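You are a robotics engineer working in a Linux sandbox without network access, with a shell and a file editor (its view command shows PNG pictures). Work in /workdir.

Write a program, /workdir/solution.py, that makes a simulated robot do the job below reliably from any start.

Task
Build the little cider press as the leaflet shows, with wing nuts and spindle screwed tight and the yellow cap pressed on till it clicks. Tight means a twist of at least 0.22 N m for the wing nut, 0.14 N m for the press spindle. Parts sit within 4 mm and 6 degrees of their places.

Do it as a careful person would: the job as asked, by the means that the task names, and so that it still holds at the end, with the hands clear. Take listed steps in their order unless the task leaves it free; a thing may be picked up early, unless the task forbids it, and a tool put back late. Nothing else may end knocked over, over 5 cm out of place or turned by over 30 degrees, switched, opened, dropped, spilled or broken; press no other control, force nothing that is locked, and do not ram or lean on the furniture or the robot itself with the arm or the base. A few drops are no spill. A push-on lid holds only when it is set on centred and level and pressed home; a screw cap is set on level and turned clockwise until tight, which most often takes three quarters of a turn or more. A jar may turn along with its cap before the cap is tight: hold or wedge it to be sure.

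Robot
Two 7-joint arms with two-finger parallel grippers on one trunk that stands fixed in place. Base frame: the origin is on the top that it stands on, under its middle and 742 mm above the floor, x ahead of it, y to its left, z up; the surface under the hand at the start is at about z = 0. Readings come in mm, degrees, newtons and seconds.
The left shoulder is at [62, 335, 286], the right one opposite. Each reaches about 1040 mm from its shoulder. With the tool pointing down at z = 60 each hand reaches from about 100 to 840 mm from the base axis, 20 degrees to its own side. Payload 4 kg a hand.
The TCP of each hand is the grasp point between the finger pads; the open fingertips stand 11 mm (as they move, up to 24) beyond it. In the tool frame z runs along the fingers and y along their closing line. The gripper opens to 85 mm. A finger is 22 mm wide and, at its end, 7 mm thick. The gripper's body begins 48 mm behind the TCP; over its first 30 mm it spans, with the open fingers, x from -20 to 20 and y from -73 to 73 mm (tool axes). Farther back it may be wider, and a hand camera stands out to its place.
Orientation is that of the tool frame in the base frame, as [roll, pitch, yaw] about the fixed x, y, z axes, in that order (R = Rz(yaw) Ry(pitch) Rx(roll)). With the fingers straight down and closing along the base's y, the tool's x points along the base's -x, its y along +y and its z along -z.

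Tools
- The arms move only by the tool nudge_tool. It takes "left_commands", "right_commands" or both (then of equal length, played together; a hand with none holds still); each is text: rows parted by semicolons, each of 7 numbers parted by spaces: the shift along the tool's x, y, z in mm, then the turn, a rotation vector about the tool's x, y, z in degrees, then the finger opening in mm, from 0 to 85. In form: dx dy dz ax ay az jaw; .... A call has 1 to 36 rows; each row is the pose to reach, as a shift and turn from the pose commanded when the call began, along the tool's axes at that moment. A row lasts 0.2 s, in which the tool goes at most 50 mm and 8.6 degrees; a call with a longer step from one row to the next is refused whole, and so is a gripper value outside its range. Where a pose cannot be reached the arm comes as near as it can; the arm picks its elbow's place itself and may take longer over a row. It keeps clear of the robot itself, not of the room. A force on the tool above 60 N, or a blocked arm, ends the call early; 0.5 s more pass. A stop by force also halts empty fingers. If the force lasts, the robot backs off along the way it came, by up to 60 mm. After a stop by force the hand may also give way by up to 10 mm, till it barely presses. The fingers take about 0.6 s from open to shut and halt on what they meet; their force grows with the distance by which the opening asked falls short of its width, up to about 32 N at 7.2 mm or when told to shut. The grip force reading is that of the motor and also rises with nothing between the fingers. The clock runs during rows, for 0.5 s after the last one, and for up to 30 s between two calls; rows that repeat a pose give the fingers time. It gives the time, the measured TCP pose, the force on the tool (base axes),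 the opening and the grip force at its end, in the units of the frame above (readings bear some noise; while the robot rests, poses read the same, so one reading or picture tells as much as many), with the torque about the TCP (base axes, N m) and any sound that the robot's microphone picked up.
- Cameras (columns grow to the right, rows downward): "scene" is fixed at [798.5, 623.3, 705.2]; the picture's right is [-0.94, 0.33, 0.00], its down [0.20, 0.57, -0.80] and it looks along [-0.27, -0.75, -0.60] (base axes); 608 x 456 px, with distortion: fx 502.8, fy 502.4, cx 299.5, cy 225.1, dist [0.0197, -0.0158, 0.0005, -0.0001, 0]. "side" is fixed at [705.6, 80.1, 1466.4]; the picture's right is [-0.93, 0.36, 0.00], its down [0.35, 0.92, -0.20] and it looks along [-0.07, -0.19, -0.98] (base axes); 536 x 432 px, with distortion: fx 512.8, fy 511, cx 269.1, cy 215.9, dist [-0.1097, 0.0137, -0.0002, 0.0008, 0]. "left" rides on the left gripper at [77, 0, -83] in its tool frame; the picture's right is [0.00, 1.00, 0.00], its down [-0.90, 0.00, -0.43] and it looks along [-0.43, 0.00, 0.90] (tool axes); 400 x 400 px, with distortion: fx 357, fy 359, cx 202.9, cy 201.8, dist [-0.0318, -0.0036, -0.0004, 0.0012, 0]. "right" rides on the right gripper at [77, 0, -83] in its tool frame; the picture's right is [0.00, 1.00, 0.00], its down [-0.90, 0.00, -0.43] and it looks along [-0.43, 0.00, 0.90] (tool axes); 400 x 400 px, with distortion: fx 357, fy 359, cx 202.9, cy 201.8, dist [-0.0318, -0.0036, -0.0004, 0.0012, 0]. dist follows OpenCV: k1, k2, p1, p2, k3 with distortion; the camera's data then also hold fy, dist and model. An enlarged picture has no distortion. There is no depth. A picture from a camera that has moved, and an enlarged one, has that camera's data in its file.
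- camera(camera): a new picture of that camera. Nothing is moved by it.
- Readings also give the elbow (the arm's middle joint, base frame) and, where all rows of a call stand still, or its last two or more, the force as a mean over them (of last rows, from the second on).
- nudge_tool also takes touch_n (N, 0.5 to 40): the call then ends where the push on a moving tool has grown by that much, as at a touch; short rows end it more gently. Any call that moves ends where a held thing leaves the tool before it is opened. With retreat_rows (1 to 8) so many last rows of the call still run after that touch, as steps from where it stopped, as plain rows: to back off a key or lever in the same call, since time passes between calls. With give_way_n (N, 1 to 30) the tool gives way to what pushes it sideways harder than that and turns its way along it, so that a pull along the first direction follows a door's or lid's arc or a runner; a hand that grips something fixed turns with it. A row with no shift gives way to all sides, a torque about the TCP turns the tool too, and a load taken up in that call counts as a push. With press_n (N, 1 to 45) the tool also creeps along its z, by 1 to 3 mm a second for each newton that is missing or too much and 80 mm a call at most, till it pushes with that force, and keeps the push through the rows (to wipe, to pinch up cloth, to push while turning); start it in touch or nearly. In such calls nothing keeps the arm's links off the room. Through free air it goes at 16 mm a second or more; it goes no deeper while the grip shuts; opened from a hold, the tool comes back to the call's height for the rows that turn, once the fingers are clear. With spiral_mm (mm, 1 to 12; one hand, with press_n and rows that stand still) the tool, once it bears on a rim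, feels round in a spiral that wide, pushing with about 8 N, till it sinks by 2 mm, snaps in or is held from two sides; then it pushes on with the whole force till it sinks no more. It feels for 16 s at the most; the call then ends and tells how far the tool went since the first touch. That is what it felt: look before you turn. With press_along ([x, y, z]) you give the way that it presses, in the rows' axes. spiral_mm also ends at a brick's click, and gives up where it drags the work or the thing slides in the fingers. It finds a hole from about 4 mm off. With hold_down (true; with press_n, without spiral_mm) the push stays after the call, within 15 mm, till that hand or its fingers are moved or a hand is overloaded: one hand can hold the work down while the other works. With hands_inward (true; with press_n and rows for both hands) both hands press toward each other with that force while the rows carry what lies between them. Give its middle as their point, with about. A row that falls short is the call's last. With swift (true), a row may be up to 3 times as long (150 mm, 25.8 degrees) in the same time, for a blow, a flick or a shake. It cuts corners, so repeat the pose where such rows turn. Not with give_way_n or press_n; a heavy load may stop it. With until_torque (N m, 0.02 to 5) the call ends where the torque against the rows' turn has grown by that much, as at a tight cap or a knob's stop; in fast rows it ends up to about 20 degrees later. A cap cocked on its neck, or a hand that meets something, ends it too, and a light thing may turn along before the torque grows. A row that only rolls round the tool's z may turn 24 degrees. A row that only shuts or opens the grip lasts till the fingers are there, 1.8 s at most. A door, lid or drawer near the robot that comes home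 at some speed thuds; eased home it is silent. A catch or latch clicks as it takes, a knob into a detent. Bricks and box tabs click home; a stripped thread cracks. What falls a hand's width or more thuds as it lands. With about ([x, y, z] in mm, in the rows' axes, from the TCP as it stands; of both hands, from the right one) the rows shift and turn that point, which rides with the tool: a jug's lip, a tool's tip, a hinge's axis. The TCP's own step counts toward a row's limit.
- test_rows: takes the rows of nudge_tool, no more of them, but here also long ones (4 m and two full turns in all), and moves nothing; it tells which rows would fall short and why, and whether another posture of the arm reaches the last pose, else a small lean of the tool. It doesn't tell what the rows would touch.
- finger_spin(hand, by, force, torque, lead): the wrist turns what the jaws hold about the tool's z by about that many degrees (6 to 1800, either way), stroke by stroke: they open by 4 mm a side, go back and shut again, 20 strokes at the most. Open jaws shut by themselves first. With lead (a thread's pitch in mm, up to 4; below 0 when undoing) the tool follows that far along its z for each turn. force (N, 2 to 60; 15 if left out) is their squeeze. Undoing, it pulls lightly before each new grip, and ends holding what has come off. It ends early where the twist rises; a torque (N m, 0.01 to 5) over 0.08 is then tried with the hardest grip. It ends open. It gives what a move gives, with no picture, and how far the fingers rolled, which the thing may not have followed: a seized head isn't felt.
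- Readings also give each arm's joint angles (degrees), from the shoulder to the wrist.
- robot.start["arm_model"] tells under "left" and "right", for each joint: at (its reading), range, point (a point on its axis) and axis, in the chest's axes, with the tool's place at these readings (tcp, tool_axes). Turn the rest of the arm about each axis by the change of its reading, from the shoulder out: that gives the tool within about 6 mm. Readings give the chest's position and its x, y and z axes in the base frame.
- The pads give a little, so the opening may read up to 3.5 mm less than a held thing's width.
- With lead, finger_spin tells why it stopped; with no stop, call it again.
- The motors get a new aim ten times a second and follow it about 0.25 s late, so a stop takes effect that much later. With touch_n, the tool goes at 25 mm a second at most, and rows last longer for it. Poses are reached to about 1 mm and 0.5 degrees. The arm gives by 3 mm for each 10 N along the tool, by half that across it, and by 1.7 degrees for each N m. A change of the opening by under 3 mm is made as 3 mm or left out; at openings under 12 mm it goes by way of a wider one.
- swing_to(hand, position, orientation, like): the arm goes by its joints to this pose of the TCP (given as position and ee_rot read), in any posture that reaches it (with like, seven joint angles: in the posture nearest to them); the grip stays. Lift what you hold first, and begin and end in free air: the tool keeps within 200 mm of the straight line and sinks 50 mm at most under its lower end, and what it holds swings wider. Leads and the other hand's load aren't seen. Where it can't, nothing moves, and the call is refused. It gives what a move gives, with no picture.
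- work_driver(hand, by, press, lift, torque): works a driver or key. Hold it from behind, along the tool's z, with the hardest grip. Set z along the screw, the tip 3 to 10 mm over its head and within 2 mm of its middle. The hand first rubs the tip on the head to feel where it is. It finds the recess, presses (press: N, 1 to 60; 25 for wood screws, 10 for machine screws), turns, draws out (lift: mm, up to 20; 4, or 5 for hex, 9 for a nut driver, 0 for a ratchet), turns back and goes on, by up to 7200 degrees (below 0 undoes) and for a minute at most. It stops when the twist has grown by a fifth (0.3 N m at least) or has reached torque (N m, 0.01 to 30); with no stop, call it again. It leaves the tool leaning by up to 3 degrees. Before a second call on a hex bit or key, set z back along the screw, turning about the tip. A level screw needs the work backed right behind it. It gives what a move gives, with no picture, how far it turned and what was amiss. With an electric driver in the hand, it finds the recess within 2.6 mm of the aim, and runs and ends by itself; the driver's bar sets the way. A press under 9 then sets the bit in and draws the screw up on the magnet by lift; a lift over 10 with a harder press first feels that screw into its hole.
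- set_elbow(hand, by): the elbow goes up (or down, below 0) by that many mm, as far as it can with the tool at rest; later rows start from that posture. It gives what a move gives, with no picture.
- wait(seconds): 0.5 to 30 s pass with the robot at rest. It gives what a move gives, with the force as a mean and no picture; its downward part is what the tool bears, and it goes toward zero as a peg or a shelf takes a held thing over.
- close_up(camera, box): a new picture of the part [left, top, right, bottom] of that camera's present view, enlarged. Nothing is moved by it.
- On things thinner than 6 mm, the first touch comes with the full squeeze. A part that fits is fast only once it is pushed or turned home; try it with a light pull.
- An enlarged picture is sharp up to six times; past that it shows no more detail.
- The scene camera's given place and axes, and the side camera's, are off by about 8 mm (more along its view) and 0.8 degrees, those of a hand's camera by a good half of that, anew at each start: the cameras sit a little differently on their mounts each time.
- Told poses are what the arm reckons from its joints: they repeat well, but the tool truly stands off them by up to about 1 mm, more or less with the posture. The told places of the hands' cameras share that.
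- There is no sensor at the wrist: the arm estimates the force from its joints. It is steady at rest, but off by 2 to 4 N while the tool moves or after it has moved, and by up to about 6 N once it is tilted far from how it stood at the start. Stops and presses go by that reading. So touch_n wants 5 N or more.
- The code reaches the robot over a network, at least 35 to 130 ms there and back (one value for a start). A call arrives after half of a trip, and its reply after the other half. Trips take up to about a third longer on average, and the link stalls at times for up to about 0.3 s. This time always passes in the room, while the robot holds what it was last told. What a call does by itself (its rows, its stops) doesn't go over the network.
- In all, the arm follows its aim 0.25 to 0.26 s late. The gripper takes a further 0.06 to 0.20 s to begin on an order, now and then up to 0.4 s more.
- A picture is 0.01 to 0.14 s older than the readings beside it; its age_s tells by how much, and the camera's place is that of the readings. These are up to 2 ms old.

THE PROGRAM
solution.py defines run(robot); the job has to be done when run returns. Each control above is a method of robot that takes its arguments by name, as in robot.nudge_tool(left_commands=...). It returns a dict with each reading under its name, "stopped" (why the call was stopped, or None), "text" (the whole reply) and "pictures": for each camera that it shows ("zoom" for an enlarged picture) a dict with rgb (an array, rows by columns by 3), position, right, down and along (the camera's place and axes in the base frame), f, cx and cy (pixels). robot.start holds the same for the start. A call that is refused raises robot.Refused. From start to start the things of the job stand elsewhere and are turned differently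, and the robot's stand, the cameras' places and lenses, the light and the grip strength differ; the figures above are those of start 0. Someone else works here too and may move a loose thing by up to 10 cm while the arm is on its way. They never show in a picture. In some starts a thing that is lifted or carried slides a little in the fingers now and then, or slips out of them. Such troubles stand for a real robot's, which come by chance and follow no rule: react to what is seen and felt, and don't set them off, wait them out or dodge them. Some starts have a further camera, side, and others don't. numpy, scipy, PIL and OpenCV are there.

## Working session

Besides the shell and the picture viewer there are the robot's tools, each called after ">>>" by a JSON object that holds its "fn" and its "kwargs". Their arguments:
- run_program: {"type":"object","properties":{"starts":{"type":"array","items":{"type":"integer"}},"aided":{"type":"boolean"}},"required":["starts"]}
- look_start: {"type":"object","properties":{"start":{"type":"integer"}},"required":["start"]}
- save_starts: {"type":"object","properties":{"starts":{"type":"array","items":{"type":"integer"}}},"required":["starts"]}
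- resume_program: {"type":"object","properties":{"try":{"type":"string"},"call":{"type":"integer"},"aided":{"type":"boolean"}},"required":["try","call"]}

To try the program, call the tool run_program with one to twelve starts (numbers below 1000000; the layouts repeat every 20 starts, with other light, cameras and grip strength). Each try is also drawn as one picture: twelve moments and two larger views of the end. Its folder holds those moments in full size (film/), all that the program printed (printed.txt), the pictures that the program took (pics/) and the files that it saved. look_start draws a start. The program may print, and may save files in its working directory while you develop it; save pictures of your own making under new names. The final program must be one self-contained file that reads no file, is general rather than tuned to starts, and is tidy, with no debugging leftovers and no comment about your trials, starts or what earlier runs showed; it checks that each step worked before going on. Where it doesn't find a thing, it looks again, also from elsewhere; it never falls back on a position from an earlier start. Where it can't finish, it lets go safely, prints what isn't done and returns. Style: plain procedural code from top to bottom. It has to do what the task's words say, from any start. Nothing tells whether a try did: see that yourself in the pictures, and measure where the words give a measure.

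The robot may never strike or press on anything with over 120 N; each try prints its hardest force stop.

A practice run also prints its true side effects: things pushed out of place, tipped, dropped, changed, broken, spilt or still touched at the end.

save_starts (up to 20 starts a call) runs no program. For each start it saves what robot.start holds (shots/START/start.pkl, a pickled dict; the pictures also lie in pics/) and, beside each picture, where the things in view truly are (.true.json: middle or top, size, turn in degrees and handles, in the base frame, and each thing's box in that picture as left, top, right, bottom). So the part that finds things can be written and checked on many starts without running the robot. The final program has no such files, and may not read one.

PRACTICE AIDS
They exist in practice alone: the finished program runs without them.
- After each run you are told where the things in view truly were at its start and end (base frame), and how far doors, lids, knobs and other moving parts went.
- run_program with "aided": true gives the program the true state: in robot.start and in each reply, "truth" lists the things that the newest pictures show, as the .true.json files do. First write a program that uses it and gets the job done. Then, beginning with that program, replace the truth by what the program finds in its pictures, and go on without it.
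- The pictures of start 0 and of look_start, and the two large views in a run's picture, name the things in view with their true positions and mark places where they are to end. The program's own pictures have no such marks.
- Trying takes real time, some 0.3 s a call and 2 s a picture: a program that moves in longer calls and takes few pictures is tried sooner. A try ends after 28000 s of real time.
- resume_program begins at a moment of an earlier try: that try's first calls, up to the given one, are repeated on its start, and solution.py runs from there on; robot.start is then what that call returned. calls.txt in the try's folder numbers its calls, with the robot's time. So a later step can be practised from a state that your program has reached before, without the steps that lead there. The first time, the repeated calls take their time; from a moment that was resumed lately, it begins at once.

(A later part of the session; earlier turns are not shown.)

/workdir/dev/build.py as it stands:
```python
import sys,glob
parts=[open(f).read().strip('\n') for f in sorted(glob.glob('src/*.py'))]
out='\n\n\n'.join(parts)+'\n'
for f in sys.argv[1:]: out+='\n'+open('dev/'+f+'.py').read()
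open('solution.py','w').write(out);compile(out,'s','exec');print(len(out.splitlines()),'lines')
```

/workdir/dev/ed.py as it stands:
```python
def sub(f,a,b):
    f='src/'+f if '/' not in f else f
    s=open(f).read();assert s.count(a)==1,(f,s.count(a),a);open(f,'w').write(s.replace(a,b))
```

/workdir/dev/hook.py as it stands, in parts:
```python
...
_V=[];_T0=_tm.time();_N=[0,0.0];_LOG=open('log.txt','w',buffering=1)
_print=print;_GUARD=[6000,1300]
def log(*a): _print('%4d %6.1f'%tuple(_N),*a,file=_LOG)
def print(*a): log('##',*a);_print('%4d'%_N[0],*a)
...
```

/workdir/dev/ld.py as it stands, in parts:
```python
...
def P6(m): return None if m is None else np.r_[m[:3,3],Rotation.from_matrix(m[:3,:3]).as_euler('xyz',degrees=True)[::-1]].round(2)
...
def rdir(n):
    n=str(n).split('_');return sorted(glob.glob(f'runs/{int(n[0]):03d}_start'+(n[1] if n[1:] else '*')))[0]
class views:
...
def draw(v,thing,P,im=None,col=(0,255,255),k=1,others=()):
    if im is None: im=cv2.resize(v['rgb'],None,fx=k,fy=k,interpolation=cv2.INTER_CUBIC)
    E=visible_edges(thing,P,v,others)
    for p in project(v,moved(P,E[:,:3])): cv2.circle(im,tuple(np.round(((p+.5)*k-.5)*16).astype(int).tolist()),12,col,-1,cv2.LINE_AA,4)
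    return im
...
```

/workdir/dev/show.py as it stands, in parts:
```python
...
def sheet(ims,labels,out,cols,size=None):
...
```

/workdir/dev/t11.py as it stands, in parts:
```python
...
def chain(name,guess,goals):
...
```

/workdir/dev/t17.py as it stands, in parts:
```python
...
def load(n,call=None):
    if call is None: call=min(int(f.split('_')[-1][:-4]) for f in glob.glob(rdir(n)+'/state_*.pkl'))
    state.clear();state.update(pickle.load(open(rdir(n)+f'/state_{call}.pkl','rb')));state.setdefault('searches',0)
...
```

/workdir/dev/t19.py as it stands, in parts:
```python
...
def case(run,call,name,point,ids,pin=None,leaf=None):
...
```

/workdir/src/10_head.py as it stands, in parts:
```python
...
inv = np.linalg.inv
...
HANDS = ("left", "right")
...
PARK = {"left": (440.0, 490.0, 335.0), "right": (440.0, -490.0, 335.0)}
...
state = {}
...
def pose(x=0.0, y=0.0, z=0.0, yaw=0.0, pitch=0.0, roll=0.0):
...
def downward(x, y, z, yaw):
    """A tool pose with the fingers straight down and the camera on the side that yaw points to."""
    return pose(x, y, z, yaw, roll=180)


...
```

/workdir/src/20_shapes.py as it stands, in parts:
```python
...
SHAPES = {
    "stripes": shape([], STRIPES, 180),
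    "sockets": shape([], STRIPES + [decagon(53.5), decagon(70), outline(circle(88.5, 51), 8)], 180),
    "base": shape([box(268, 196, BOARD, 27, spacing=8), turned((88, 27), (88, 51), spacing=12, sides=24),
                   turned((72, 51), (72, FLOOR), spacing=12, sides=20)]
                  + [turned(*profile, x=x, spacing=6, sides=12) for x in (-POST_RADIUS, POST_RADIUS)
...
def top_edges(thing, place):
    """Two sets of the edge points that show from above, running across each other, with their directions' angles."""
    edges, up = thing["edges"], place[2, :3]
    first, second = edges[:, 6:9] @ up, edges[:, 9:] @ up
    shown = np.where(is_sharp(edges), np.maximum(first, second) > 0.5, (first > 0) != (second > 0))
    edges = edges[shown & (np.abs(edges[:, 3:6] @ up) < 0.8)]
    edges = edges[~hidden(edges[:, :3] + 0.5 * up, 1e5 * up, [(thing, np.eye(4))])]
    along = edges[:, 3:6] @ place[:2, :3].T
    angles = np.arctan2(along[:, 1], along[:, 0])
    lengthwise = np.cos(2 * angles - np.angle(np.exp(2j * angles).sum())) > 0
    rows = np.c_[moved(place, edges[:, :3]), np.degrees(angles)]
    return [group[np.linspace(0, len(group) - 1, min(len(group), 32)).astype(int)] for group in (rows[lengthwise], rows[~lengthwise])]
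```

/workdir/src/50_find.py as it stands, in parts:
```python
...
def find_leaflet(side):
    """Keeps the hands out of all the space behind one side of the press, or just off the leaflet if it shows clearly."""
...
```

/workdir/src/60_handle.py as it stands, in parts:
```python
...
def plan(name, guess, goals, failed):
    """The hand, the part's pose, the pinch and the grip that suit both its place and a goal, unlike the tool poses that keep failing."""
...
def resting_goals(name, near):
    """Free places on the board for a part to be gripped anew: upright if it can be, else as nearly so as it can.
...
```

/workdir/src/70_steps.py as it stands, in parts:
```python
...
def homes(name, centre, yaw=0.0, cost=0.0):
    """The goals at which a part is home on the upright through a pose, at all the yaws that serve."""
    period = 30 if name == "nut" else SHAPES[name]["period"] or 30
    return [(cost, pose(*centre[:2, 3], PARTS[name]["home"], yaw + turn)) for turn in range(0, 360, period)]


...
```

View /workdir/dev/m.png

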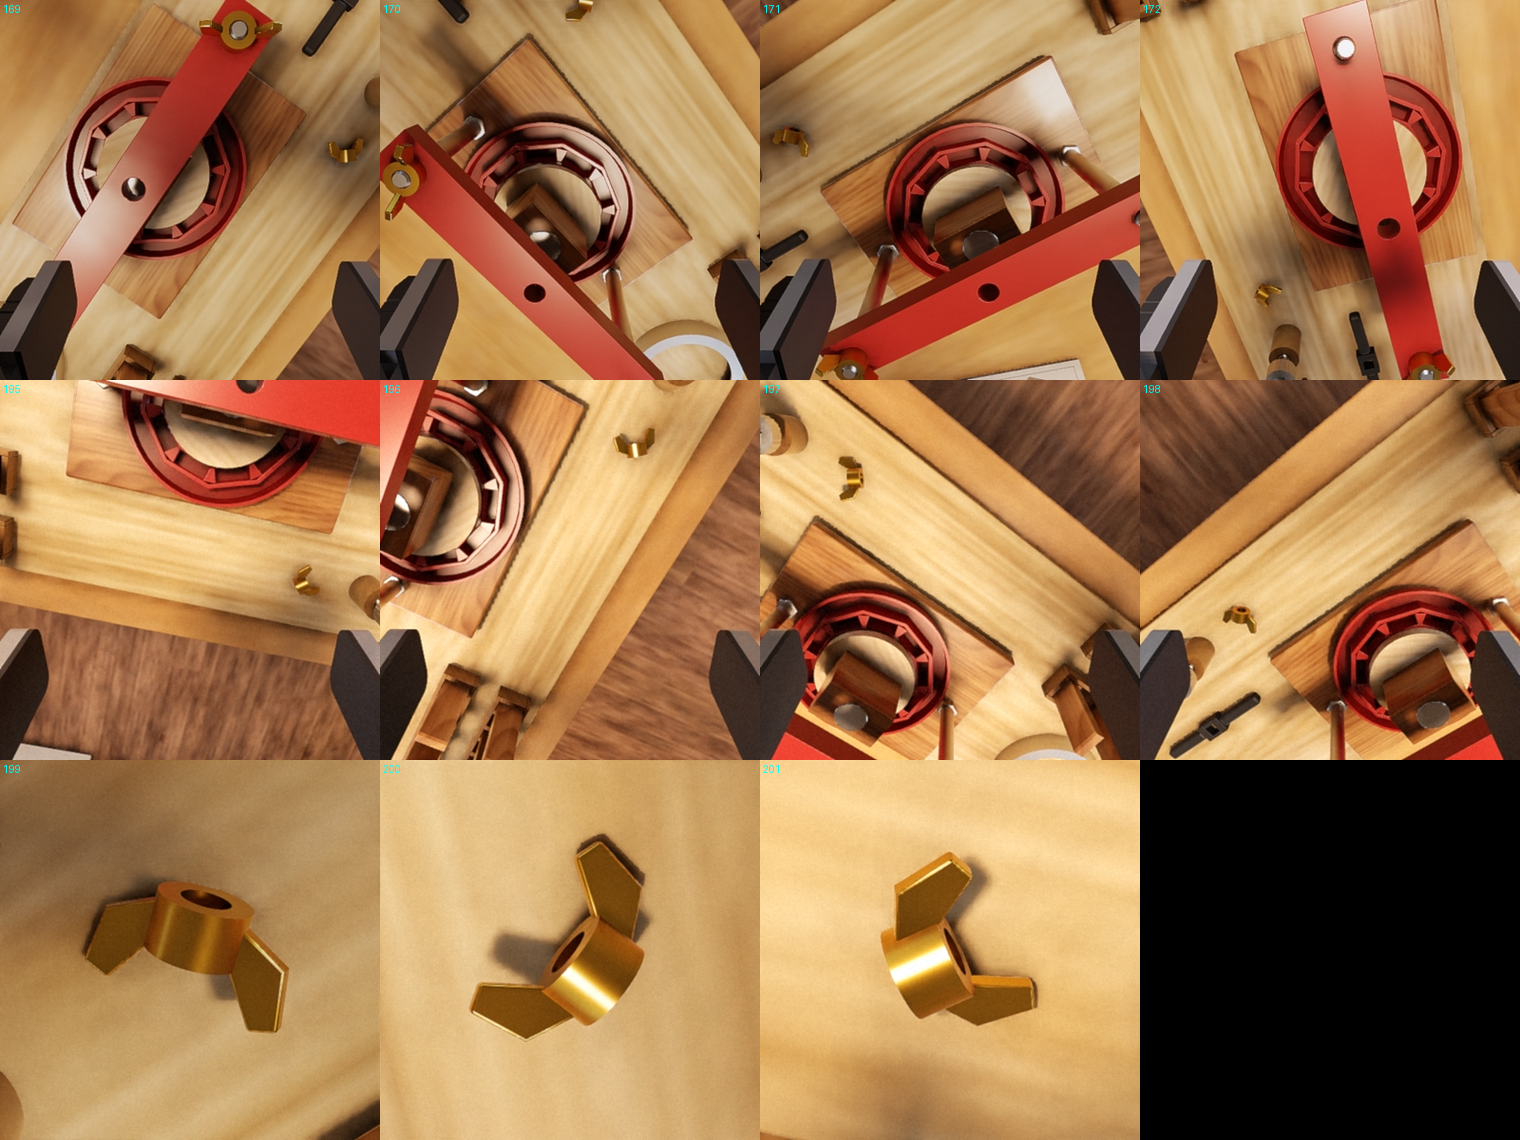

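```bash
cd /workdir && cat > dev/t20.py <<'EOF'
from t19 import *
from t11 import chain
r=case('22_4',683,'nut',(0,150),range(195,199),[199,200,201])
goals=homes('nut',pose(108))
for h in HANDS: state[h]['pose']=downward(*PARK[h],0)
t=time.time();print(chain('nut',r,goals),time.time()-t)
w=plan('nut',r,resting_goals('nut',r),[]);print(w[0],w[2],P6(w[3]),P6(w[1]@w[3]))
r=case('22_2',184,'block',None,range(49,53),leaf=(-125,-151,-.5)) if 0 else None
EOF
timeout 500 python3 dev/t20.py
```

```text
== 22_4 nut
nut [195]  4s
nut [195] 0.53[-128, 153, 21, 90, 41] 7s
 pin [-128, 153, 22, 90, 41] 0.64 7s
('rest[-380.0, 130.0] t38 direct(l w43 lean18 up33)', True) 1.1885955333709717
left {'yaw': 69, 'width': 42, 'opening': 58, 'hold': 1, 'length': 2, 'low': 13, 'high': 21} [  4.58  11.97  17.03   0.    90.   111.  ] [630.95  59.42  34.76 -95.37  -0.42 179.84]<sys>:0: UserWarning: Gimbal lock detected. Setting third angle to zero since it is not possible to uniquely determine all angles.
```

```bash
cd /workdir && (timeout 280 python3 dev/t11.py 21_0 nut,cap 10 > /tmp/a.txt 2>&1 & timeout 280 python3 dev/t11.py 21_6 stave 14 > /tmp/b.txt 2>&1; wait; cut -c1-200 /tmp/a.txt /tmp/b.txt)
```

```text
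nut 0 k 10 [-235.  134.   22.] tilt 90 yaw 42 rest[-221.0, -30.0] t38 direct(r w43 lean2 up34) 2s
nut 1 k 10 [-321.   15.   22.] tilt 90 yaw -39 rest[-320.0, -30.0] t38 direct(l w43 lean2 up34) 1s
nut 2 k 10 [ 52. 188.  20.] tilt 128 yaw 171 rest[-300.0, -30.0] t38 direct(l w43 lean2 up34) 2s
nut 4 k 10 [-153.  -74.   23.] tilt 180 yaw -136 NOPLAN(776) 12s
nut 5 k 10 [-110.  174.   22.] tilt 90 yaw -53 rest[-380.0, -30.0] t38 direct(l w43 lean2 up34) 1s
nut 7 k 10 [-155.  123.   20.] tilt 128 yaw 143 rest[-300.0, -30.0] t90 rest[-300.0, -30.0] t38 direct(l w43 lean2 up34) 5s
nut 9 k 10 [ -4. 157.  23.] tilt 180 yaw -44 rest[379.0, -10.0] t90 direct(r w43 lean34 up33) 6s
== nut 9 / 10
cap 1 k 10 [-63. 149.  23.] tilt 90 yaw 64 rest[-221.0, 50.0] t38 direct(r w22 lean6 up29) 5s
cap 3 k 10 [-369.   99.   21.] tilt 180 yaw -29 rest[-361.0, 50.0] t90 direct(l w22 lean34 up27) 24s
cap 7 k 10 [-301.   13.   21.] tilt 180 yaw 2 rest[-301.0, 50.0] t90 direct(l w22 lean34 up27) 28s
cap 9 k 10 [-213.  115.   23.] tilt 90 yaw 108 rest[-220.0, 50.0] t38 direct(l w22 lean2 up29) 8s
== cap 10 / 10
stave 4 k 8 [126.  73.  42.] tilt 90 yaw 9 rest[160.0, 110.0] t90 direct(r w12 lean50 up120) 9s
stave 8 k 8 [247. -70.  50.] tilt 90 yaw 135 rest[180.0, -70.0] t90 rest[380.0, 50.0] t0 direct(l w30 lean16 up119) 12s
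stave 10 k 2 [102. -76.  42.] tilt 90 yaw -107 NOPLAN(292) 7s
== stave 13 / 14
```

```bash
cd /workdir && sed -i 's/_GUARD=\[6000,1300\]/_GUARD=[7500,1400]/' dev/hook.py && python3 dev/build.py hook
```

```text
1699 lines
```

>>> {"fn": "run_program", "kwargs": {"starts": [8,9,10,11,12,13,14,15]}}

```text
start 8: the program ran to its end; ended at 251 s after 133 calls; force stops 0; side effects: none; picture: runs/023_start8/film.png
truly, at the start (base frame, mm): oak stave middle [281.0, -323.0, 65.0], turned 45.0 degrees; oak stave middle [313.0, -291.0, 65.0], turned 45.0 degrees; oak stave middle [346.0, -258.0, 65.0], turned 45.0 degrees; oak stave middle [378.0, -225.0, 65.0], turned 45.0 degrees; oak stave middle [411.0, -193.0, 65.0], turned 45.0 degrees; oak stave middle [233.0, -275.0, 65.0], turned 45.0 degrees; oak stave middle [265.0, -242.0, 65.0], turned 45.0 degrees; oak stave middle [298.0, -210.0, 65.0], turned 45.0 degrees; oak stave middle [330.0, -177.0, 65.0], turned 45.0 degrees; oak stave middle [363.0, -145.0, 65.0], turned 45.0 degrees; steel hoop middle [209.0, -117.0, 24.0], turned 45.0 degrees; pressing plate middle [562.0, 265.0, 41.0], turned 45.0 degrees; pressing block middle [647.0, 371.0, 40.0], turned 45.0 degrees; cross beam middle [544.0, -42.0, 22.0], turned 45.0 degrees; press handle middle [658.0, 212.0, 19.0], turned 45.0 degrees; wing nut middle [732.0, 159.0, 24.0], turned 45.0 degrees
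truly, at the end (base frame, mm): oak stave middle [281.0, -323.0, 65.0], turned 45.0 degrees; oak stave middle [313.0, -291.0, 65.0], turned 45.0 degrees; oak stave middle [346.0, -258.0, 65.0], turned 45.0 degrees; oak stave middle [378.0, -225.0, 65.0], turned 45.0 degrees; oak stave middle [411.0, -193.0, 65.0], turned 45.0 degrees; oak stave middle [233.0, -275.0, 65.0], turned 45.0 degrees; oak stave middle [265.0, -242.0, 65.0], turned 45.0 degrees; oak stave middle [298.0, -210.0, 65.0], turned 45.0 degrees; oak stave middle [330.0, -177.0, 65.0], turned 45.0 degrees; oak stave middle [363.0, -145.0, 65.0], turned 45.0 degrees; steel hoop middle [209.0, -117.0, 24.0], turned 45.0 degrees; pressing plate middle [562.0, 265.0, 41.0], turned 45.0 degrees; pressing block middle [647.0, 371.0, 40.0], turned 45.0 degrees; cross beam middle [544.0, -42.0, 22.0], turned 45.0 degrees; press handle middle [658.0, 212.0, 19.0], turned 45.0 degrees; wing nut middle [732.0, 159.0, 24.0], turned 45.0 degrees
^^^^^^^^^^^^^^^^^^^^^^^^^^^^^^^^^^^^^^^^^^^^^^^^^^^^^^^^^^^^^^^^^^^^^^^^^^
  File "solution.py", line 1648, in g
    try: r=f(*a,**k)
           ~^^^^^^^^
  File "solution.py", line 1032, in find_leaflet
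    place, quality = best_fit(views, thing, starts, (8, 8, 0.1, 0.1, 0.1, 2), reaches=(10, 6, 4))
                     ~~~~~~~~^^^^^^^^^^^^^^^^^^^^^^^^^^^^^^^^^^^^^^^^^^^^^^^^^^^^^^^^^^^^^^^^^^^^
  File "solution.py", line 484, in best_fit
    return max((fit(views, thing, start, freedom, **options) for start in starts), key=lambda found: found[1])
ValueError: max() iterable argument is empty

start 9: the program ran to its end; ended at 245 s after 130 calls; force stops 0; side effects: none; picture: runs/023_start9/film.png
truly, at the start (base frame, mm): oak stave middle [627.0, -530.0, 65.0], turned 90.0 degrees; oak stave middle [627.0, -484.0, 65.0], turned 90.0 degrees; oak stave middle [627.0, -438.0, 65.0], turned 90.0 degrees; oak stave middle [627.0, -392.0, 65.0], turned 90.0 degrees; oak stave middle [627.0, -346.0, 65.0], turned 90.0 degrees; oak stave middle [559.0, -530.0, 65.0], turned 90.0 degrees; oak stave middle [559.0, -484.0, 65.0], turned 90.0 degrees; oak stave middle [559.0, -438.0, 65.0], turned 90.0 degrees; oak stave middle [559.0, -392.0, 65.0], turned 90.0 degrees; oak stave middle [559.0, -346.0, 65.0], turned 90.0 degrees; steel hoop middle [430.0, -435.0, 24.0], turned 90.0 degrees; pressing plate middle [410.0, 85.0, 41.0], turned 90.0 degrees; pressing block middle [395.0, 220.0, 40.0], turned 90.0 degrees; cross beam middle [615.0, -145.0, 22.0], turned 90.0 degrees; press handle middle [515.0, 115.0, 19.0], turned 90.0 degrees; wing nut middle [605.0, 130.0, 24.0], turned 90.0 degrees
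truly, at the end (base frame, mm): oak stave middle [627.0, -530.0, 65.0], turned 90.0 degrees; oak stave middle [627.0, -484.0, 65.0], turned 90.0 degrees; oak stave middle [627.0, -438.0, 65.0], turned 90.0 degrees; oak stave middle [627.0, -392.0, 65.0], turned 90.0 degrees; oak stave middle [627.0, -346.0, 65.0], turned 90.0 degrees; oak stave middle [559.0, -530.0, 65.0], turned 90.0 degrees; oak stave middle [559.0, -484.0, 65.0], turned 90.0 degrees; oak stave middle [559.0, -438.0, 65.0], turned 90.0 degrees; oak stave middle [559.0, -392.0, 65.0], turned 90.0 degrees; oak stave middle [559.0, -346.0, 65.0], turned 90.0 degrees; steel hoop middle [430.0, -435.0, 24.0], turned 90.0 degrees; pressing plate middle [410.0, 85.0, 41.0], turned 90.0 degrees; pressing block middle [395.0, 220.0, 40.0], turned 90.0 degrees; cross beam middle [615.0, -145.0, 22.0], turned 90.0 degrees; press handle middle [515.0, 115.0, 19.0], turned 90.0 degrees; wing nut middle [605.0, 130.0, 24.0], turned 90.0 degrees
^^^^^^^^^^^^^^^^^^^^^^^^^^^^^^^^^^^^^^^^^^^^^^^^^^^^^^^^^^^^^^^^^^^^^^^^^^
  File "solution.py", line 1648, in g
    try: r=f(*a,**k)
           ~^^^^^^^^
  File "solution.py", line 1032, in find_leaflet
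    place, quality = best_fit(views, thing, starts, (8, 8, 0.1, 0.1, 0.1, 2), reaches=(10, 6, 4))
                     ~~~~~~~~^^^^^^^^^^^^^^^^^^^^^^^^^^^^^^^^^^^^^^^^^^^^^^^^^^^^^^^^^^^^^^^^^^^^
  File "solution.py", line 484, in best_fit
    return max((fit(views, thing, start, freedom, **options) for start in starts), key=lambda found: found[1])
ValueError: max() iterable argument is empty

start 10: the program ran to its end; ended at 247 s after 129 calls; force stops 0; side effects: none; picture: runs/023_start10/film.png
truly, at the start (base frame, mm): oak stave middle [627.0, -530.0, 65.0], turned 90.0 degrees; oak stave middle [627.0, -484.0, 65.0], turned 90.0 degrees; oak stave middle [627.0, -438.0, 65.0], turned 90.0 degrees; oak stave middle [627.0, -392.0, 65.0], turned 90.0 degrees; oak stave middle [627.0, -346.0, 65.0], turned 90.0 degrees; oak stave middle [559.0, -530.0, 65.0], turned 90.0 degrees; oak stave middle [559.0, -484.0, 65.0], turned 90.0 degrees; oak stave middle [559.0, -438.0, 65.0], turned 90.0 degrees; oak stave middle [559.0, -392.0, 65.0], turned 90.0 degrees; oak stave middle [559.0, -346.0, 65.0], turned 90.0 degrees; steel hoop middle [430.0, -435.0, 24.0], turned 90.0 degrees; pressing plate middle [410.0, 85.0, 41.0], turned 90.0 degrees; pressing block middle [395.0, 220.0, 40.0], turned 90.0 degrees; cross beam middle [615.0, -145.0, 22.0], turned 90.0 degrees; press handle middle [515.0, 115.0, 19.0], turned 90.0 degrees; wing nut middle [605.0, 130.0, 24.0], turned 90.0 degrees
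truly, at the end (base frame, mm): oak stave middle [627.0, -530.0, 65.0], turned 90.0 degrees; oak stave middle [627.0, -484.0, 65.0], turned 90.0 degrees; oak stave middle [627.0, -438.0, 65.0], turned 90.0 degrees; oak stave middle [627.0, -392.0, 65.0], turned 90.0 degrees; oak stave middle [627.0, -346.0, 65.0], turned 90.0 degrees; oak stave middle [559.0, -530.0, 65.0], turned 90.0 degrees; oak stave middle [559.0, -484.0, 65.0], turned 90.0 degrees; oak stave middle [559.0, -438.0, 65.0], turned 90.0 degrees; oak stave middle [559.0, -392.0, 65.0], turned 90.0 degrees; oak stave middle [559.0, -346.0, 65.0], turned 90.0 degrees; steel hoop middle [430.0, -435.0, 24.0], turned 90.0 degrees; pressing plate middle [410.0, 85.0, 41.0], turned 90.0 degrees; pressing block middle [395.0, 220.0, 40.0], turned 90.0 degrees; cross beam middle [615.0, -145.0, 22.0], turned 90.0 degrees; press handle middle [515.0, 115.0, 19.0], turned 90.0 degrees; wing nut middle [605.0, 130.0, 24.0], turned 90.0 degrees
^^^^^^^^^^^^^^^^^^^^^^^^^^^^^^^^^^^^^^^^^^^^^^^^^^^^^^^^^^^^^^^^^^^^^^^^^^
  File "solution.py", line 1648, in g
    try: r=f(*a,**k)
           ~^^^^^^^^
  File "solution.py", line 1032, in find_leaflet
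    place, quality = best_fit(views, thing, starts, (8, 8, 0.1, 0.1, 0.1, 2), reaches=(10, 6, 4))
                     ~~~~~~~~^^^^^^^^^^^^^^^^^^^^^^^^^^^^^^^^^^^^^^^^^^^^^^^^^^^^^^^^^^^^^^^^^^^^
  File "solution.py", line 484, in best_fit
    return max((fit(views, thing, start, freedom, **options) for start in starts), key=lambda found: found[1])
ValueError: max() iterable argument is empty

start 11: the program ran to its end; ended at 247 s after 130 calls; force stops 0; side effects: none; picture: runs/023_start11/film.png
truly, at the start (base frame, mm): oak stave middle [281.0, -323.0, 65.0], turned 45.0 degrees; oak stave middle [313.0, -291.0, 65.0], turned 45.0 degrees; oak stave middle [346.0, -258.0, 65.0], turned 45.0 degrees; oak stave middle [378.0, -225.0, 65.0], turned 45.0 degrees; oak stave middle [411.0, -193.0, 65.0], turned 45.0 degrees; oak stave middle [233.0, -275.0, 65.0], turned 45.0 degrees; oak stave middle [265.0, -242.0, 65.0], turned 45.0 degrees; oak stave middle [298.0, -210.0, 65.0], turned 45.0 degrees; oak stave middle [330.0, -177.0, 65.0], turned 45.0 degrees; oak stave middle [363.0, -145.0, 65.0], turned 45.0 degrees; steel hoop middle [209.0, -117.0, 24.0], turned 45.0 degrees; pressing plate middle [562.0, 265.0, 41.0], turned 45.0 degrees; pressing block middle [647.0, 371.0, 40.0], turned 45.0 degrees; cross beam middle [544.0, -42.0, 22.0], turned 45.0 degrees; press handle middle [658.0, 212.0, 19.0], turned 45.0 degrees; wing nut middle [732.0, 159.0, 24.0], turned 45.0 degrees
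truly, at the end (base frame, mm): oak stave middle [281.0, -323.0, 65.0], turned 45.0 degrees; oak stave middle [313.0, -291.0, 65.0], turned 45.0 degrees; oak stave middle [346.0, -258.0, 65.0], turned 45.0 degrees; oak stave middle [378.0, -225.0, 65.0], turned 45.0 degrees; oak stave middle [411.0, -193.0, 65.0], turned 45.0 degrees; oak stave middle [233.0, -275.0, 65.0], turned 45.0 degrees; oak stave middle [265.0, -242.0, 65.0], turned 45.0 degrees; oak stave middle [298.0, -210.0, 65.0], turned 45.0 degrees; oak stave middle [330.0, -177.0, 65.0], turned 45.0 degrees; oak stave middle [363.0, -145.0, 65.0], turned 45.0 degrees; steel hoop middle [209.0, -117.0, 24.0], turned 45.0 degrees; pressing plate middle [562.0, 265.0, 41.0], turned 45.0 degrees; pressing block middle [647.0, 371.0, 40.0], turned 45.0 degrees; cross beam middle [544.0, -42.0, 22.0], turned 45.0 degrees; press handle middle [658.0, 212.0, 19.0], turned 45.0 degrees; wing nut middle [732.0, 159.0, 24.0], turned 45.0 degrees
^^^^^^^^^^^^^^^^^^^^^^^^^^^^^^^^^^^^^^^^^^^^^^^^^^^^^^^^^^^^^^^^^^^^^^^^^^
  File "solution.py", line 1648, in g
    try: r=f(*a,**k)
           ~^^^^^^^^
  File "solution.py", line 1032, in find_leaflet
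    place, quality = best_fit(views, thing, starts, (8, 8, 0.1, 0.1, 0.1, 2), reaches=(10, 6, 4))
                     ~~~~~~~~^^^^^^^^^^^^^^^^^^^^^^^^^^^^^^^^^^^^^^^^^^^^^^^^^^^^^^^^^^^^^^^^^^^^
  File "solution.py", line 484, in best_fit
    return max((fit(views, thing, start, freedom, **options) for start in starts), key=lambda found: found[1])
ValueError: max() iterable argument is empty

start 12: the program ran to its end; ended at 354 s after 215 calls; force stops 0; side effects: none; picture: runs/023_start12/film.png
truly, at the start (base frame, mm): oak stave middle [627.0, -530.0, 65.0], turned 90.0 degrees; oak stave middle [627.0, -484.0, 65.0], turned 90.0 degrees; oak stave middle [627.0, -438.0, 65.0], turned 90.0 degrees; oak stave middle [627.0, -392.0, 65.0], turned 90.0 degrees; oak stave middle [627.0, -346.0, 65.0], turned 90.0 degrees; oak stave middle [559.0, -530.0, 65.0], turned 90.0 degrees; oak stave middle [559.0, -484.0, 65.0], turned 90.0 degrees; oak stave middle [559.0, -438.0, 65.0], turned 90.0 degrees; oak stave middle [559.0, -392.0, 65.0], turned 90.0 degrees; oak stave middle [559.0, -346.0, 65.0], turned 90.0 degrees; steel hoop middle [430.0, -435.0, 24.0], turned 90.0 degrees; pressing plate middle [410.0, 85.0, 41.0], turned 90.0 degrees; pressing block middle [395.0, 220.0, 40.0], turned 90.0 degrees; cross beam middle [615.0, -145.0, 22.0], turned 90.0 degrees; press handle middle [515.0, 115.0, 19.0], turned 90.0 degrees; wing nut middle [605.0, 130.0, 24.0], turned 90.0 degrees
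truly, at the end (base frame, mm): oak stave middle [627.0, -530.0, 65.0], turned 90.0 degrees; oak stave middle [627.0, -484.0, 65.0], turned 90.0 degrees; oak stave middle [627.0, -438.0, 65.0], turned 90.0 degrees; oak stave middle [627.0, -392.0, 65.0], turned 90.0 degrees; oak stave middle [627.0, -346.0, 65.0], turned 90.0 degrees; oak stave middle [559.0, -530.0, 65.0], turned 90.0 degrees; oak stave middle [559.0, -484.0, 65.0], turned 90.0 degrees; oak stave middle [559.0, -438.0, 65.0], turned 90.0 degrees; oak stave middle [559.0, -392.0, 65.0], turned 90.0 degrees; oak stave middle [559.0, -346.0, 65.0], turned 90.0 degrees; steel hoop middle [430.0, -435.0, 24.0], turned 90.0 degrees; pressing plate middle [410.0, 85.0, 41.0], turned 90.0 degrees; pressing block middle [395.0, 220.0, 40.0], turned 90.0 degrees; cross beam middle [615.0, -145.0, 22.0], turned 90.0 degrees; press handle middle [515.0, 115.0, 19.0], turned 90.0 degrees; wing nut middle [605.0, 130.0, 24.0], turned 90.0 degrees
^^^^^^^^^^^^^^^^^^^^^^^^^^^^^^^^^^^^^^^^^^^^^^^^^^^^^^^^^^^^^^^^^^^^^^^^^^
  File "solution.py", line 1648, in g
    try: r=f(*a,**k)
           ~^^^^^^^^
  File "solution.py", line 1032, in find_leaflet
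    place, quality = best_fit(views, thing, starts, (8, 8, 0.1, 0.1, 0.1, 2), reaches=(10, 6, 4))
                     ~~~~~~~~^^^^^^^^^^^^^^^^^^^^^^^^^^^^^^^^^^^^^^^^^^^^^^^^^^^^^^^^^^^^^^^^^^^^
  File "solution.py", line 484, in best_fit
    return max((fit(views, thing, start, freedom, **options) for start in starts), key=lambda found: found[1])
ValueError: max() iterable argument is empty

start 13: the program ran to its end; ended at 256 s after 134 calls; force stops 0; side effects: none; picture: runs/023_start13/film.png
truly, at the start (base frame, mm): oak stave middle [281.0, -323.0, 65.0], turned 45.0 degrees; oak stave middle [313.0, -291.0, 65.0], turned 45.0 degrees; oak stave middle [346.0, -258.0, 65.0], turned 45.0 degrees; oak stave middle [378.0, -226.0, 65.0], turned 45.0 degrees; oak stave middle [411.0, -193.0, 65.0], turned 45.0 degrees; oak stave middle [233.0, -275.0, 65.0], turned 45.0 degrees; oak stave middle [265.0, -243.0, 65.0], turned 45.0 degrees; oak stave middle [298.0, -210.0, 65.0], turned 45.0 degrees; oak stave middle [330.0, -177.0, 65.0], turned 45.0 degrees; oak stave middle [363.0, -145.0, 65.0], turned 45.0 degrees; steel hoop middle [209.0, -117.0, 24.0], turned 45.0 degrees; pressing plate middle [562.0, 265.0, 41.0], turned 45.0 degrees; pressing block middle [647.0, 371.0, 40.0], turned 45.0 degrees; cross beam middle [544.0, -42.0, 22.0], turned 45.0 degrees; press handle middle [658.0, 212.0, 19.0], turned 45.0 degrees; wing nut middle [732.0, 159.0, 24.0], turned 45.0 degrees
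truly, at the end (base frame, mm): oak stave middle [281.0, -323.0, 65.0], turned 45.0 degrees; oak stave middle [313.0, -291.0, 65.0], turned 45.0 degrees; oak stave middle [346.0, -258.0, 65.0], turned 45.0 degrees; oak stave middle [378.0, -226.0, 65.0], turned 45.0 degrees; oak stave middle [411.0, -193.0, 65.0], turned 45.0 degrees; oak stave middle [233.0, -275.0, 65.0], turned 45.0 degrees; oak stave middle [265.0, -243.0, 65.0], turned 45.0 degrees; oak stave middle [298.0, -210.0, 65.0], turned 45.0 degrees; oak stave middle [330.0, -177.0, 65.0], turned 45.0 degrees; oak stave middle [363.0, -145.0, 65.0], turned 45.0 degrees; steel hoop middle [209.0, -117.0, 24.0], turned 45.0 degrees; pressing plate middle [562.0, 265.0, 41.0], turned 45.0 degrees; pressing block middle [647.0, 371.0, 40.0], turned 45.0 degrees; cross beam middle [544.0, -42.0, 22.0], turned 45.0 degrees; press handle middle [658.0, 212.0, 19.0], turned 45.0 degrees; wing nut middle [732.0, 159.0, 24.0], turned 45.0 degrees
^^^^^^^^^^^^^^^^^^^^^^^^^^^^^^^^^^^^^^^^^^^^^^^^^^^^^^^^^^^^^^^^^^^^^^^^^^
  File "solution.py", line 1648, in g
    try: r=f(*a,**k)
           ~^^^^^^^^
  File "solution.py", line 1032, in find_leaflet
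    place, quality = best_fit(views, thing, starts, (8, 8, 0.1, 0.1, 0.1, 2), reaches=(10, 6, 4))
                     ~~~~~~~~^^^^^^^^^^^^^^^^^^^^^^^^^^^^^^^^^^^^^^^^^^^^^^^^^^^^^^^^^^^^^^^^^^^^
  File "solution.py", line 484, in best_fit
    return max((fit(views, thing, start, freedom, **options) for start in starts), key=lambda found: found[1])
ValueError: max() iterable argument is empty

start 14: the program ran to its end; ended at 251 s after 129 calls; force stops 0; side effects: none; picture: runs/023_start14/film.png
truly, at the start (base frame, mm): oak stave middle [577.0, -480.0, 65.0], turned 90.0 degrees; oak stave middle [577.0, -434.0, 65.0], turned 90.0 degrees; oak stave middle [577.0, -388.0, 65.0], turned 90.0 degrees; oak stave middle [577.0, -342.0, 65.0], turned 90.0 degrees; oak stave middle [577.0, -296.0, 65.0], turned 90.0 degrees; oak stave middle [509.0, -480.0, 65.0], turned 90.0 degrees; oak stave middle [509.0, -434.0, 65.0], turned 90.0 degrees; oak stave middle [509.0, -388.0, 65.0], turned 90.0 degrees; oak stave middle [509.0, -342.0, 65.0], turned 90.0 degrees; oak stave middle [509.0, -296.0, 65.0], turned 90.0 degrees; steel hoop middle [380.0, -385.0, 24.0], turned 90.0 degrees; pressing plate middle [360.0, 135.0, 41.0], turned 90.0 degrees; pressing block middle [345.0, 270.0, 40.0], turned 90.0 degrees; cross beam middle [565.0, -95.0, 22.0], turned 90.0 degrees; press handle middle [465.0, 165.0, 19.0], turned 90.0 degrees; wing nut middle [555.0, 180.0, 24.0], turned 90.0 degrees
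truly, at the end (base frame, mm): oak stave middle [577.0, -480.0, 65.0], turned 90.0 degrees; oak stave middle [577.0, -434.0, 65.0], turned 90.0 degrees; oak stave middle [577.0, -388.0, 65.0], turned 90.0 degrees; oak stave middle [577.0, -342.0, 65.0], turned 90.0 degrees; oak stave middle [577.0, -296.0, 65.0], turned 90.0 degrees; oak stave middle [509.0, -480.0, 65.0], turned 90.0 degrees; oak stave middle [509.0, -434.0, 65.0], turned 90.0 degrees; oak stave middle [509.0, -388.0, 65.0], turned 90.0 degrees; oak stave middle [509.0, -342.0, 65.0], turned 90.0 degrees; oak stave middle [509.0, -296.0, 65.0], turned 90.0 degrees; steel hoop middle [380.0, -385.0, 24.0], turned 90.0 degrees; pressing plate middle [360.0, 135.0, 41.0], turned 90.0 degrees; pressing block middle [345.0, 270.0, 40.0], turned 90.0 degrees; cross beam middle [565.0, -95.0, 22.0], turned 90.0 degrees; press handle middle [465.0, 165.0, 19.0], turned 90.0 degrees; wing nut middle [555.0, 180.0, 24.0], turned 90.0 degrees
^^^^^^^^^^^^^^^^^^^^^^^^^^^^^^^^^^^^^^^^^^^^^^^^^^^^^^^^^^^^^^^^^^^^^^^^^^
  File "solution.py", line 1648, in g
    try: r=f(*a,**k)
           ~^^^^^^^^
  File "solution.py", line 1032, in find_leaflet
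    place, quality = best_fit(views, thing, starts, (8, 8, 0.1, 0.1, 0.1, 2), reaches=(10, 6, 4))
                     ~~~~~~~~^^^^^^^^^^^^^^^^^^^^^^^^^^^^^^^^^^^^^^^^^^^^^^^^^^^^^^^^^^^^^^^^^^^^
  File "solution.py", line 484, in best_fit
    return max((fit(views, thing, start, freedom, **options) for start in starts), key=lambda found: found[1])
ValueError: max() iterable argument is empty

start 15: the program ran to its end; ended at 251 s after 130 calls; force stops 0; side effects: none; picture: runs/023_start15/film.png
truly, at the start (base frame, mm): oak stave middle [627.0, -530.0, 65.0], turned 90.0 degrees; oak stave middle [627.0, -484.0, 65.0], turned 90.0 degrees; oak stave middle [627.0, -438.0, 65.0], turned 90.0 degrees; oak stave middle [627.0, -392.0, 65.0], turned 90.0 degrees; oak stave middle [627.0, -346.0, 65.0], turned 90.0 degrees; oak stave middle [559.0, -530.0, 65.0], turned 90.0 degrees; oak stave middle [559.0, -484.0, 65.0], turned 90.0 degrees; oak stave middle [559.0, -438.0, 65.0], turned 90.0 degrees; oak stave middle [559.0, -392.0, 65.0], turned 90.0 degrees; oak stave middle [559.0, -346.0, 65.0], turned 90.0 degrees; steel hoop middle [430.0, -435.0, 24.0], turned 90.0 degrees; pressing plate middle [410.0, 85.0, 41.0], turned 90.0 degrees; pressing block middle [395.0, 220.0, 40.0], turned 90.0 degrees; cross beam middle [615.0, -145.0, 22.0], turned 90.0 degrees; press handle middle [515.0, 115.0, 19.0], turned 90.0 degrees; wing nut middle [605.0, 130.0, 24.0], turned 90.0 degrees
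truly, at the end (base frame, mm): oak stave middle [627.0, -530.0, 65.0], turned 90.0 degrees; oak stave middle [627.0, -484.0, 65.0], turned 90.0 degrees; oak stave middle [627.0, -438.0, 65.0], turned 90.0 degrees; oak stave middle [627.0, -392.0, 65.0], turned 90.0 degrees; oak stave middle [627.0, -346.0, 65.0], turned 90.0 degrees; oak stave middle [559.0, -530.0, 65.0], turned 90.0 degrees; oak stave middle [559.0, -484.0, 65.0], turned 90.0 degrees; oak stave middle [559.0, -438.0, 65.0], turned 90.0 degrees; oak stave middle [559.0, -392.0, 65.0], turned 90.0 degrees; oak stave middle [559.0, -346.0, 65.0], turned 90.0 degrees; steel hoop middle [430.0, -435.0, 24.0], turned 90.0 degrees; pressing plate middle [410.0, 85.0, 41.0], turned 90.0 degrees; pressing block middle [395.0, 220.0, 40.0], turned 90.0 degrees; cross beam middle [615.0, -145.0, 22.0], turned 90.0 degrees; press handle middle [515.0, 115.0, 19.0], turned 90.0 degrees; wing nut middle [605.0, 130.0, 24.0], turned 90.0 degrees
^^^^^^^^^^^^^^^^^^^^^^^^^^^^^^^^^^^^^^^^^^^^^^^^^^^^^^^^^^^^^^^^^^^^^^^^^^
  File "solution.py", line 1648, in g
    try: r=f(*a,**k)
           ~^^^^^^^^
  File "solution.py", line 1032, in find_leaflet
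    place, quality = best_fit(views, thing, starts, (8, 8, 0.1, 0.1, 0.1, 2), reaches=(10, 6, 4))
                     ~~~~~~~~^^^^^^^^^^^^^^^^^^^^^^^^^^^^^^^^^^^^^^^^^^^^^^^^^^^^^^^^^^^^^^^^^^^^
  File "solution.py", line 484, in best_fit
    return max((fit(views, thing, start, freedom, **options) for start in starts), key=lambda found: found[1])
ValueError: max() iterable argument is empty
```

```bash
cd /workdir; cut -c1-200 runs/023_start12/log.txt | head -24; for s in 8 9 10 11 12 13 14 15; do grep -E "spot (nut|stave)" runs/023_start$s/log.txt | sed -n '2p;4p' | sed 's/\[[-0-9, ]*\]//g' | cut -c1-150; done
```

```text
  35   49.8 calibrate right True [ 455.  -145.3    0.   -89.8    0.     0. ] [ 2.04  2.97  0.61 -0.16  0.28 -0.35] 
  63   87.3 calibrate left False [ 456.  -143.9    0.   -99.5    0.     0. ] [ 19.39 -23.18  -2.42  -4.95  -5.04   8.16] 
  89  116.4 calibrate left False [ 454.3 -145.8    0.   -91.7    0.     0. ] [  2.89 -11.65 -11.49  -1.56  -0.15   1.9 ] 
 120  159.3 calibrate right True [ 454.9 -145.3    0.   -90.     0.     0. ] [ 2.4   2.93  0.86 -0.15  0.19 -0.2 ] 
 148  197.0 calibrate left True [ 455.7 -144.2    0.   -89.9    0.     0. ] [  1.53  -5.48 -10.55  -0.    -0.13   0.14] 
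 173  236.2 spot beam v[42, 43, 44, 45, 46, 47, 48, 49] 0.85[1, 160, 22, 0] cpu 4
 173  236.2 spot hoop v[42, 43, 44, 45, 46, 47, 48, 49] 0.97[291, -26, 24, 0] cpu 4
 173  236.2 spot handle v[42, 43, 44, 45, 46, 47, 48, 49] 0.48[-260, 60, 19, 0] cpu 4
 173  236.2 spot plate v[42, 43, 44, 45, 46, 47, 48, 49] 0.63[-230, -46, 41, 0] cpu 5
 173  236.2 spot spindle v[42, 43, 44, 45, 46, 47, 48, 49] 0.46[-200, 150, 60, 0] cpu 6
 173  236.2 spot block v[42, 43, 44, 45, 46, 47, 48, 49] 0.84[-365, -60, 40, 0] cpu 4
 173  236.2 spot cap v[42, 43, 44, 45, 46, 47, 48, 49] 0.81[-390, 60, 20, 0] 
 173  236.2 spot nut v[42, 43, 44, 45, 46, 47, 48, 49] 0.47[-275, 150, 23, 0] cpu 7
 184  287.3 spot nut v[50, 51, 52] 0.68[-275, 150, 23, 0] 0.57[-350, 150, 23, 0] 
 184  287.3 spot stave v[42, 43, 44, 45, 46, 47, 48, 49] 0.57[294, 103, 64, 0] 0.57[248, 170, 65, 0] 0.53[202, 104, 65, 0] 0.52[248, 103, 65, 0] 0.50[294, 170, 65, 0] 0.40[202, 170, 64, 0] 0.35[342, 1
 200  320.9 spot stave v[53, 54, 55, 56, 57] 0.66[202, 103, 65, 0] 0.63[294, 102, 64, 0] 0.60[340, 103, 65, 0] 0.58[248, 103, 64, 0] 0.58[386, 102, 65, 0] 0.55[387, 170, 65, 0] 0.55[248, 171, 65, 0] 0
 215  354.1 Traceback (most recent call last):
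  File "solution.py", line 1697, in run
    try: _run(_R(robot))
         ~~~~^^^^^^^^^^^
  File "solution.py", line 1596, in run
    build(done)
    ~~~~~^^^^^^
  File "solution.py", line 1567, in build
 102  184.1 spot nut v 0.64 0.56 cpu 3
 119  220.4 spot stave v 0.68 0.65 0.63 0.61 0.60 0.59 0.57 0.57 0.57 0.57 cpu 6
  98  174.9 spot nut v 0.63 0.57 
 115  211.5 spot stave v 0.64 0.58 0.57 0.57 0.56 0.56 0.56 0.55 0.53 0.51 cpu 6
  98  179.2 spot nut v 0.62 0.57 cpu 3
 115  217.2 spot stave v 0.66 0.64 0.62 0.61 0.60 0.58 0.57 0.55 0.54 0.53 cpu 6
  99  179.2 spot nut v 0.60 0.50 cpu 3
 116  215.9 spot stave v 0.61 0.60 0.59 0.58 0.56 0.55 0.55 0.52 0.51 0.51 cpu 6
 184  287.3 spot nut v 0.68 0.57 
 200  320.9 spot stave v 0.66 0.63 0.60 0.58 0.58 0.55 0.55 0.53 0.52 0.51 cpu 5
 102  187.2 spot nut v 0.61 0.54 cpu 3
 119  223.6 spot stave v 0.56 0.55 0.55 0.52 0.52 0.51 0.50 0.50 0.50 0.43 cpu 6
  99  185.7 spot nut v 0.64 0.61 cpu 3
 116  222.3 spot stave v 0.64 0.63 0.61 0.60 0.60 0.59 0.57 0.56 0.55 0.52 cpu 5
  98  180.9 spot nut v 0.60 0.58 cpu 3
 116  219.8 spot stave v 0.66 0.63 0.63 0.59 0.55 0.55 0.54 0.53 0.51 0.50 cpu 5
```

```bash
cd /workdir && cat > dev/e2.py <<'EOF'
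from ed import sub
sub('src/20_shapes.py','''(np.abs(edges[:, 3:6] @ up) < 0.8)]''','''(np.abs(edges[:, 3:6] @ up) < (0.8 if thing["solids"] else 0.9))]''')
sub('src/30_vision.py','''for start in starts), key=lambda found: found[1])''','''for start in starts), key=lambda found: found[1], default=(None, 0))''')
EOF
PYTHONPATH=dev python3 dev/e2.py; cat > dev/t21.py <<'EOF'
from ld import *
import ld
ims=[];lab=[]
for n in sys.argv[1:]:
    state.clear();state.update(pickle.load(open(rdir(n)+'/state.pkl','rb')));V=views(n);vs=[v for v in V[len(V)-6:] if v['by'].startswith('find_leaflet')]
    ld.__dict__['look_around']=lambda *a,**k:vs;ld.__dict__['use']=lambda h:h
    R=[];bf=best_fit
    def b(*a,**k): r=bf(*a,**k);R.append(r);return r
    ld.__dict__['best_fit']=b
    t=time.time();exec('find_leaflet(-1)',ld.__dict__);ld.__dict__['best_fit']=bf
    print(n,len(vs),P6(inv(state['left']['press'])@R[0][0]),'%.2f'%R[0][1],[k for k,_ in state['shunned']],'%.0fs'%(time.time()-t),flush=True)
    for v in vs[:4]: ims.append(draw(v,SHAPES['leaflet'],R[0][0]));lab.append(n)
sheet(ims,lab,'dev/m.png',8,200)
EOF
timeout 500 python3 dev/t21.py 23_8 23_9 23_10 23_11 23_12 23_13 23_14 23_15
```

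```text
23_8 4 [-220.33 -114.47    0.42   -4.43    0.01    0.24] 0.14 ['table', "leaflet's space"] 2s
23_9 4 [-176.78 -162.16    1.25   -0.26   -0.47    0.74] 0.59 ['table', 'leaflet'] 2s
23_10 4 [ -96.16 -182.04    1.13   -5.28    0.73    0.67] 0.59 ['table', 'leaflet'] 2s
23_11 4 [-260.48 -219.46    0.13    5.44    0.1     0.23] 0.43 ['table', "leaflet's space"] 2s
23_12 4 [-174.64 -152.47    1.05    2.84    0.51    0.85] 0.53 ['table', 'leaflet'] 2s
23_13 4 [-295.88 -173.92   -0.36   -7.31   -0.68   -0.  ] 0.55 ['table', 'leaflet'] 1s
23_14 4 [-126.61 -134.45    1.4     0.44   -0.46    0.6 ] 0.51 ['table', 'leaflet'] 1s
23_15 4 [-197.35 -184.47    0.98    6.85   -0.89    0.57] 0.65 ['table', 'leaflet'] 1s
```

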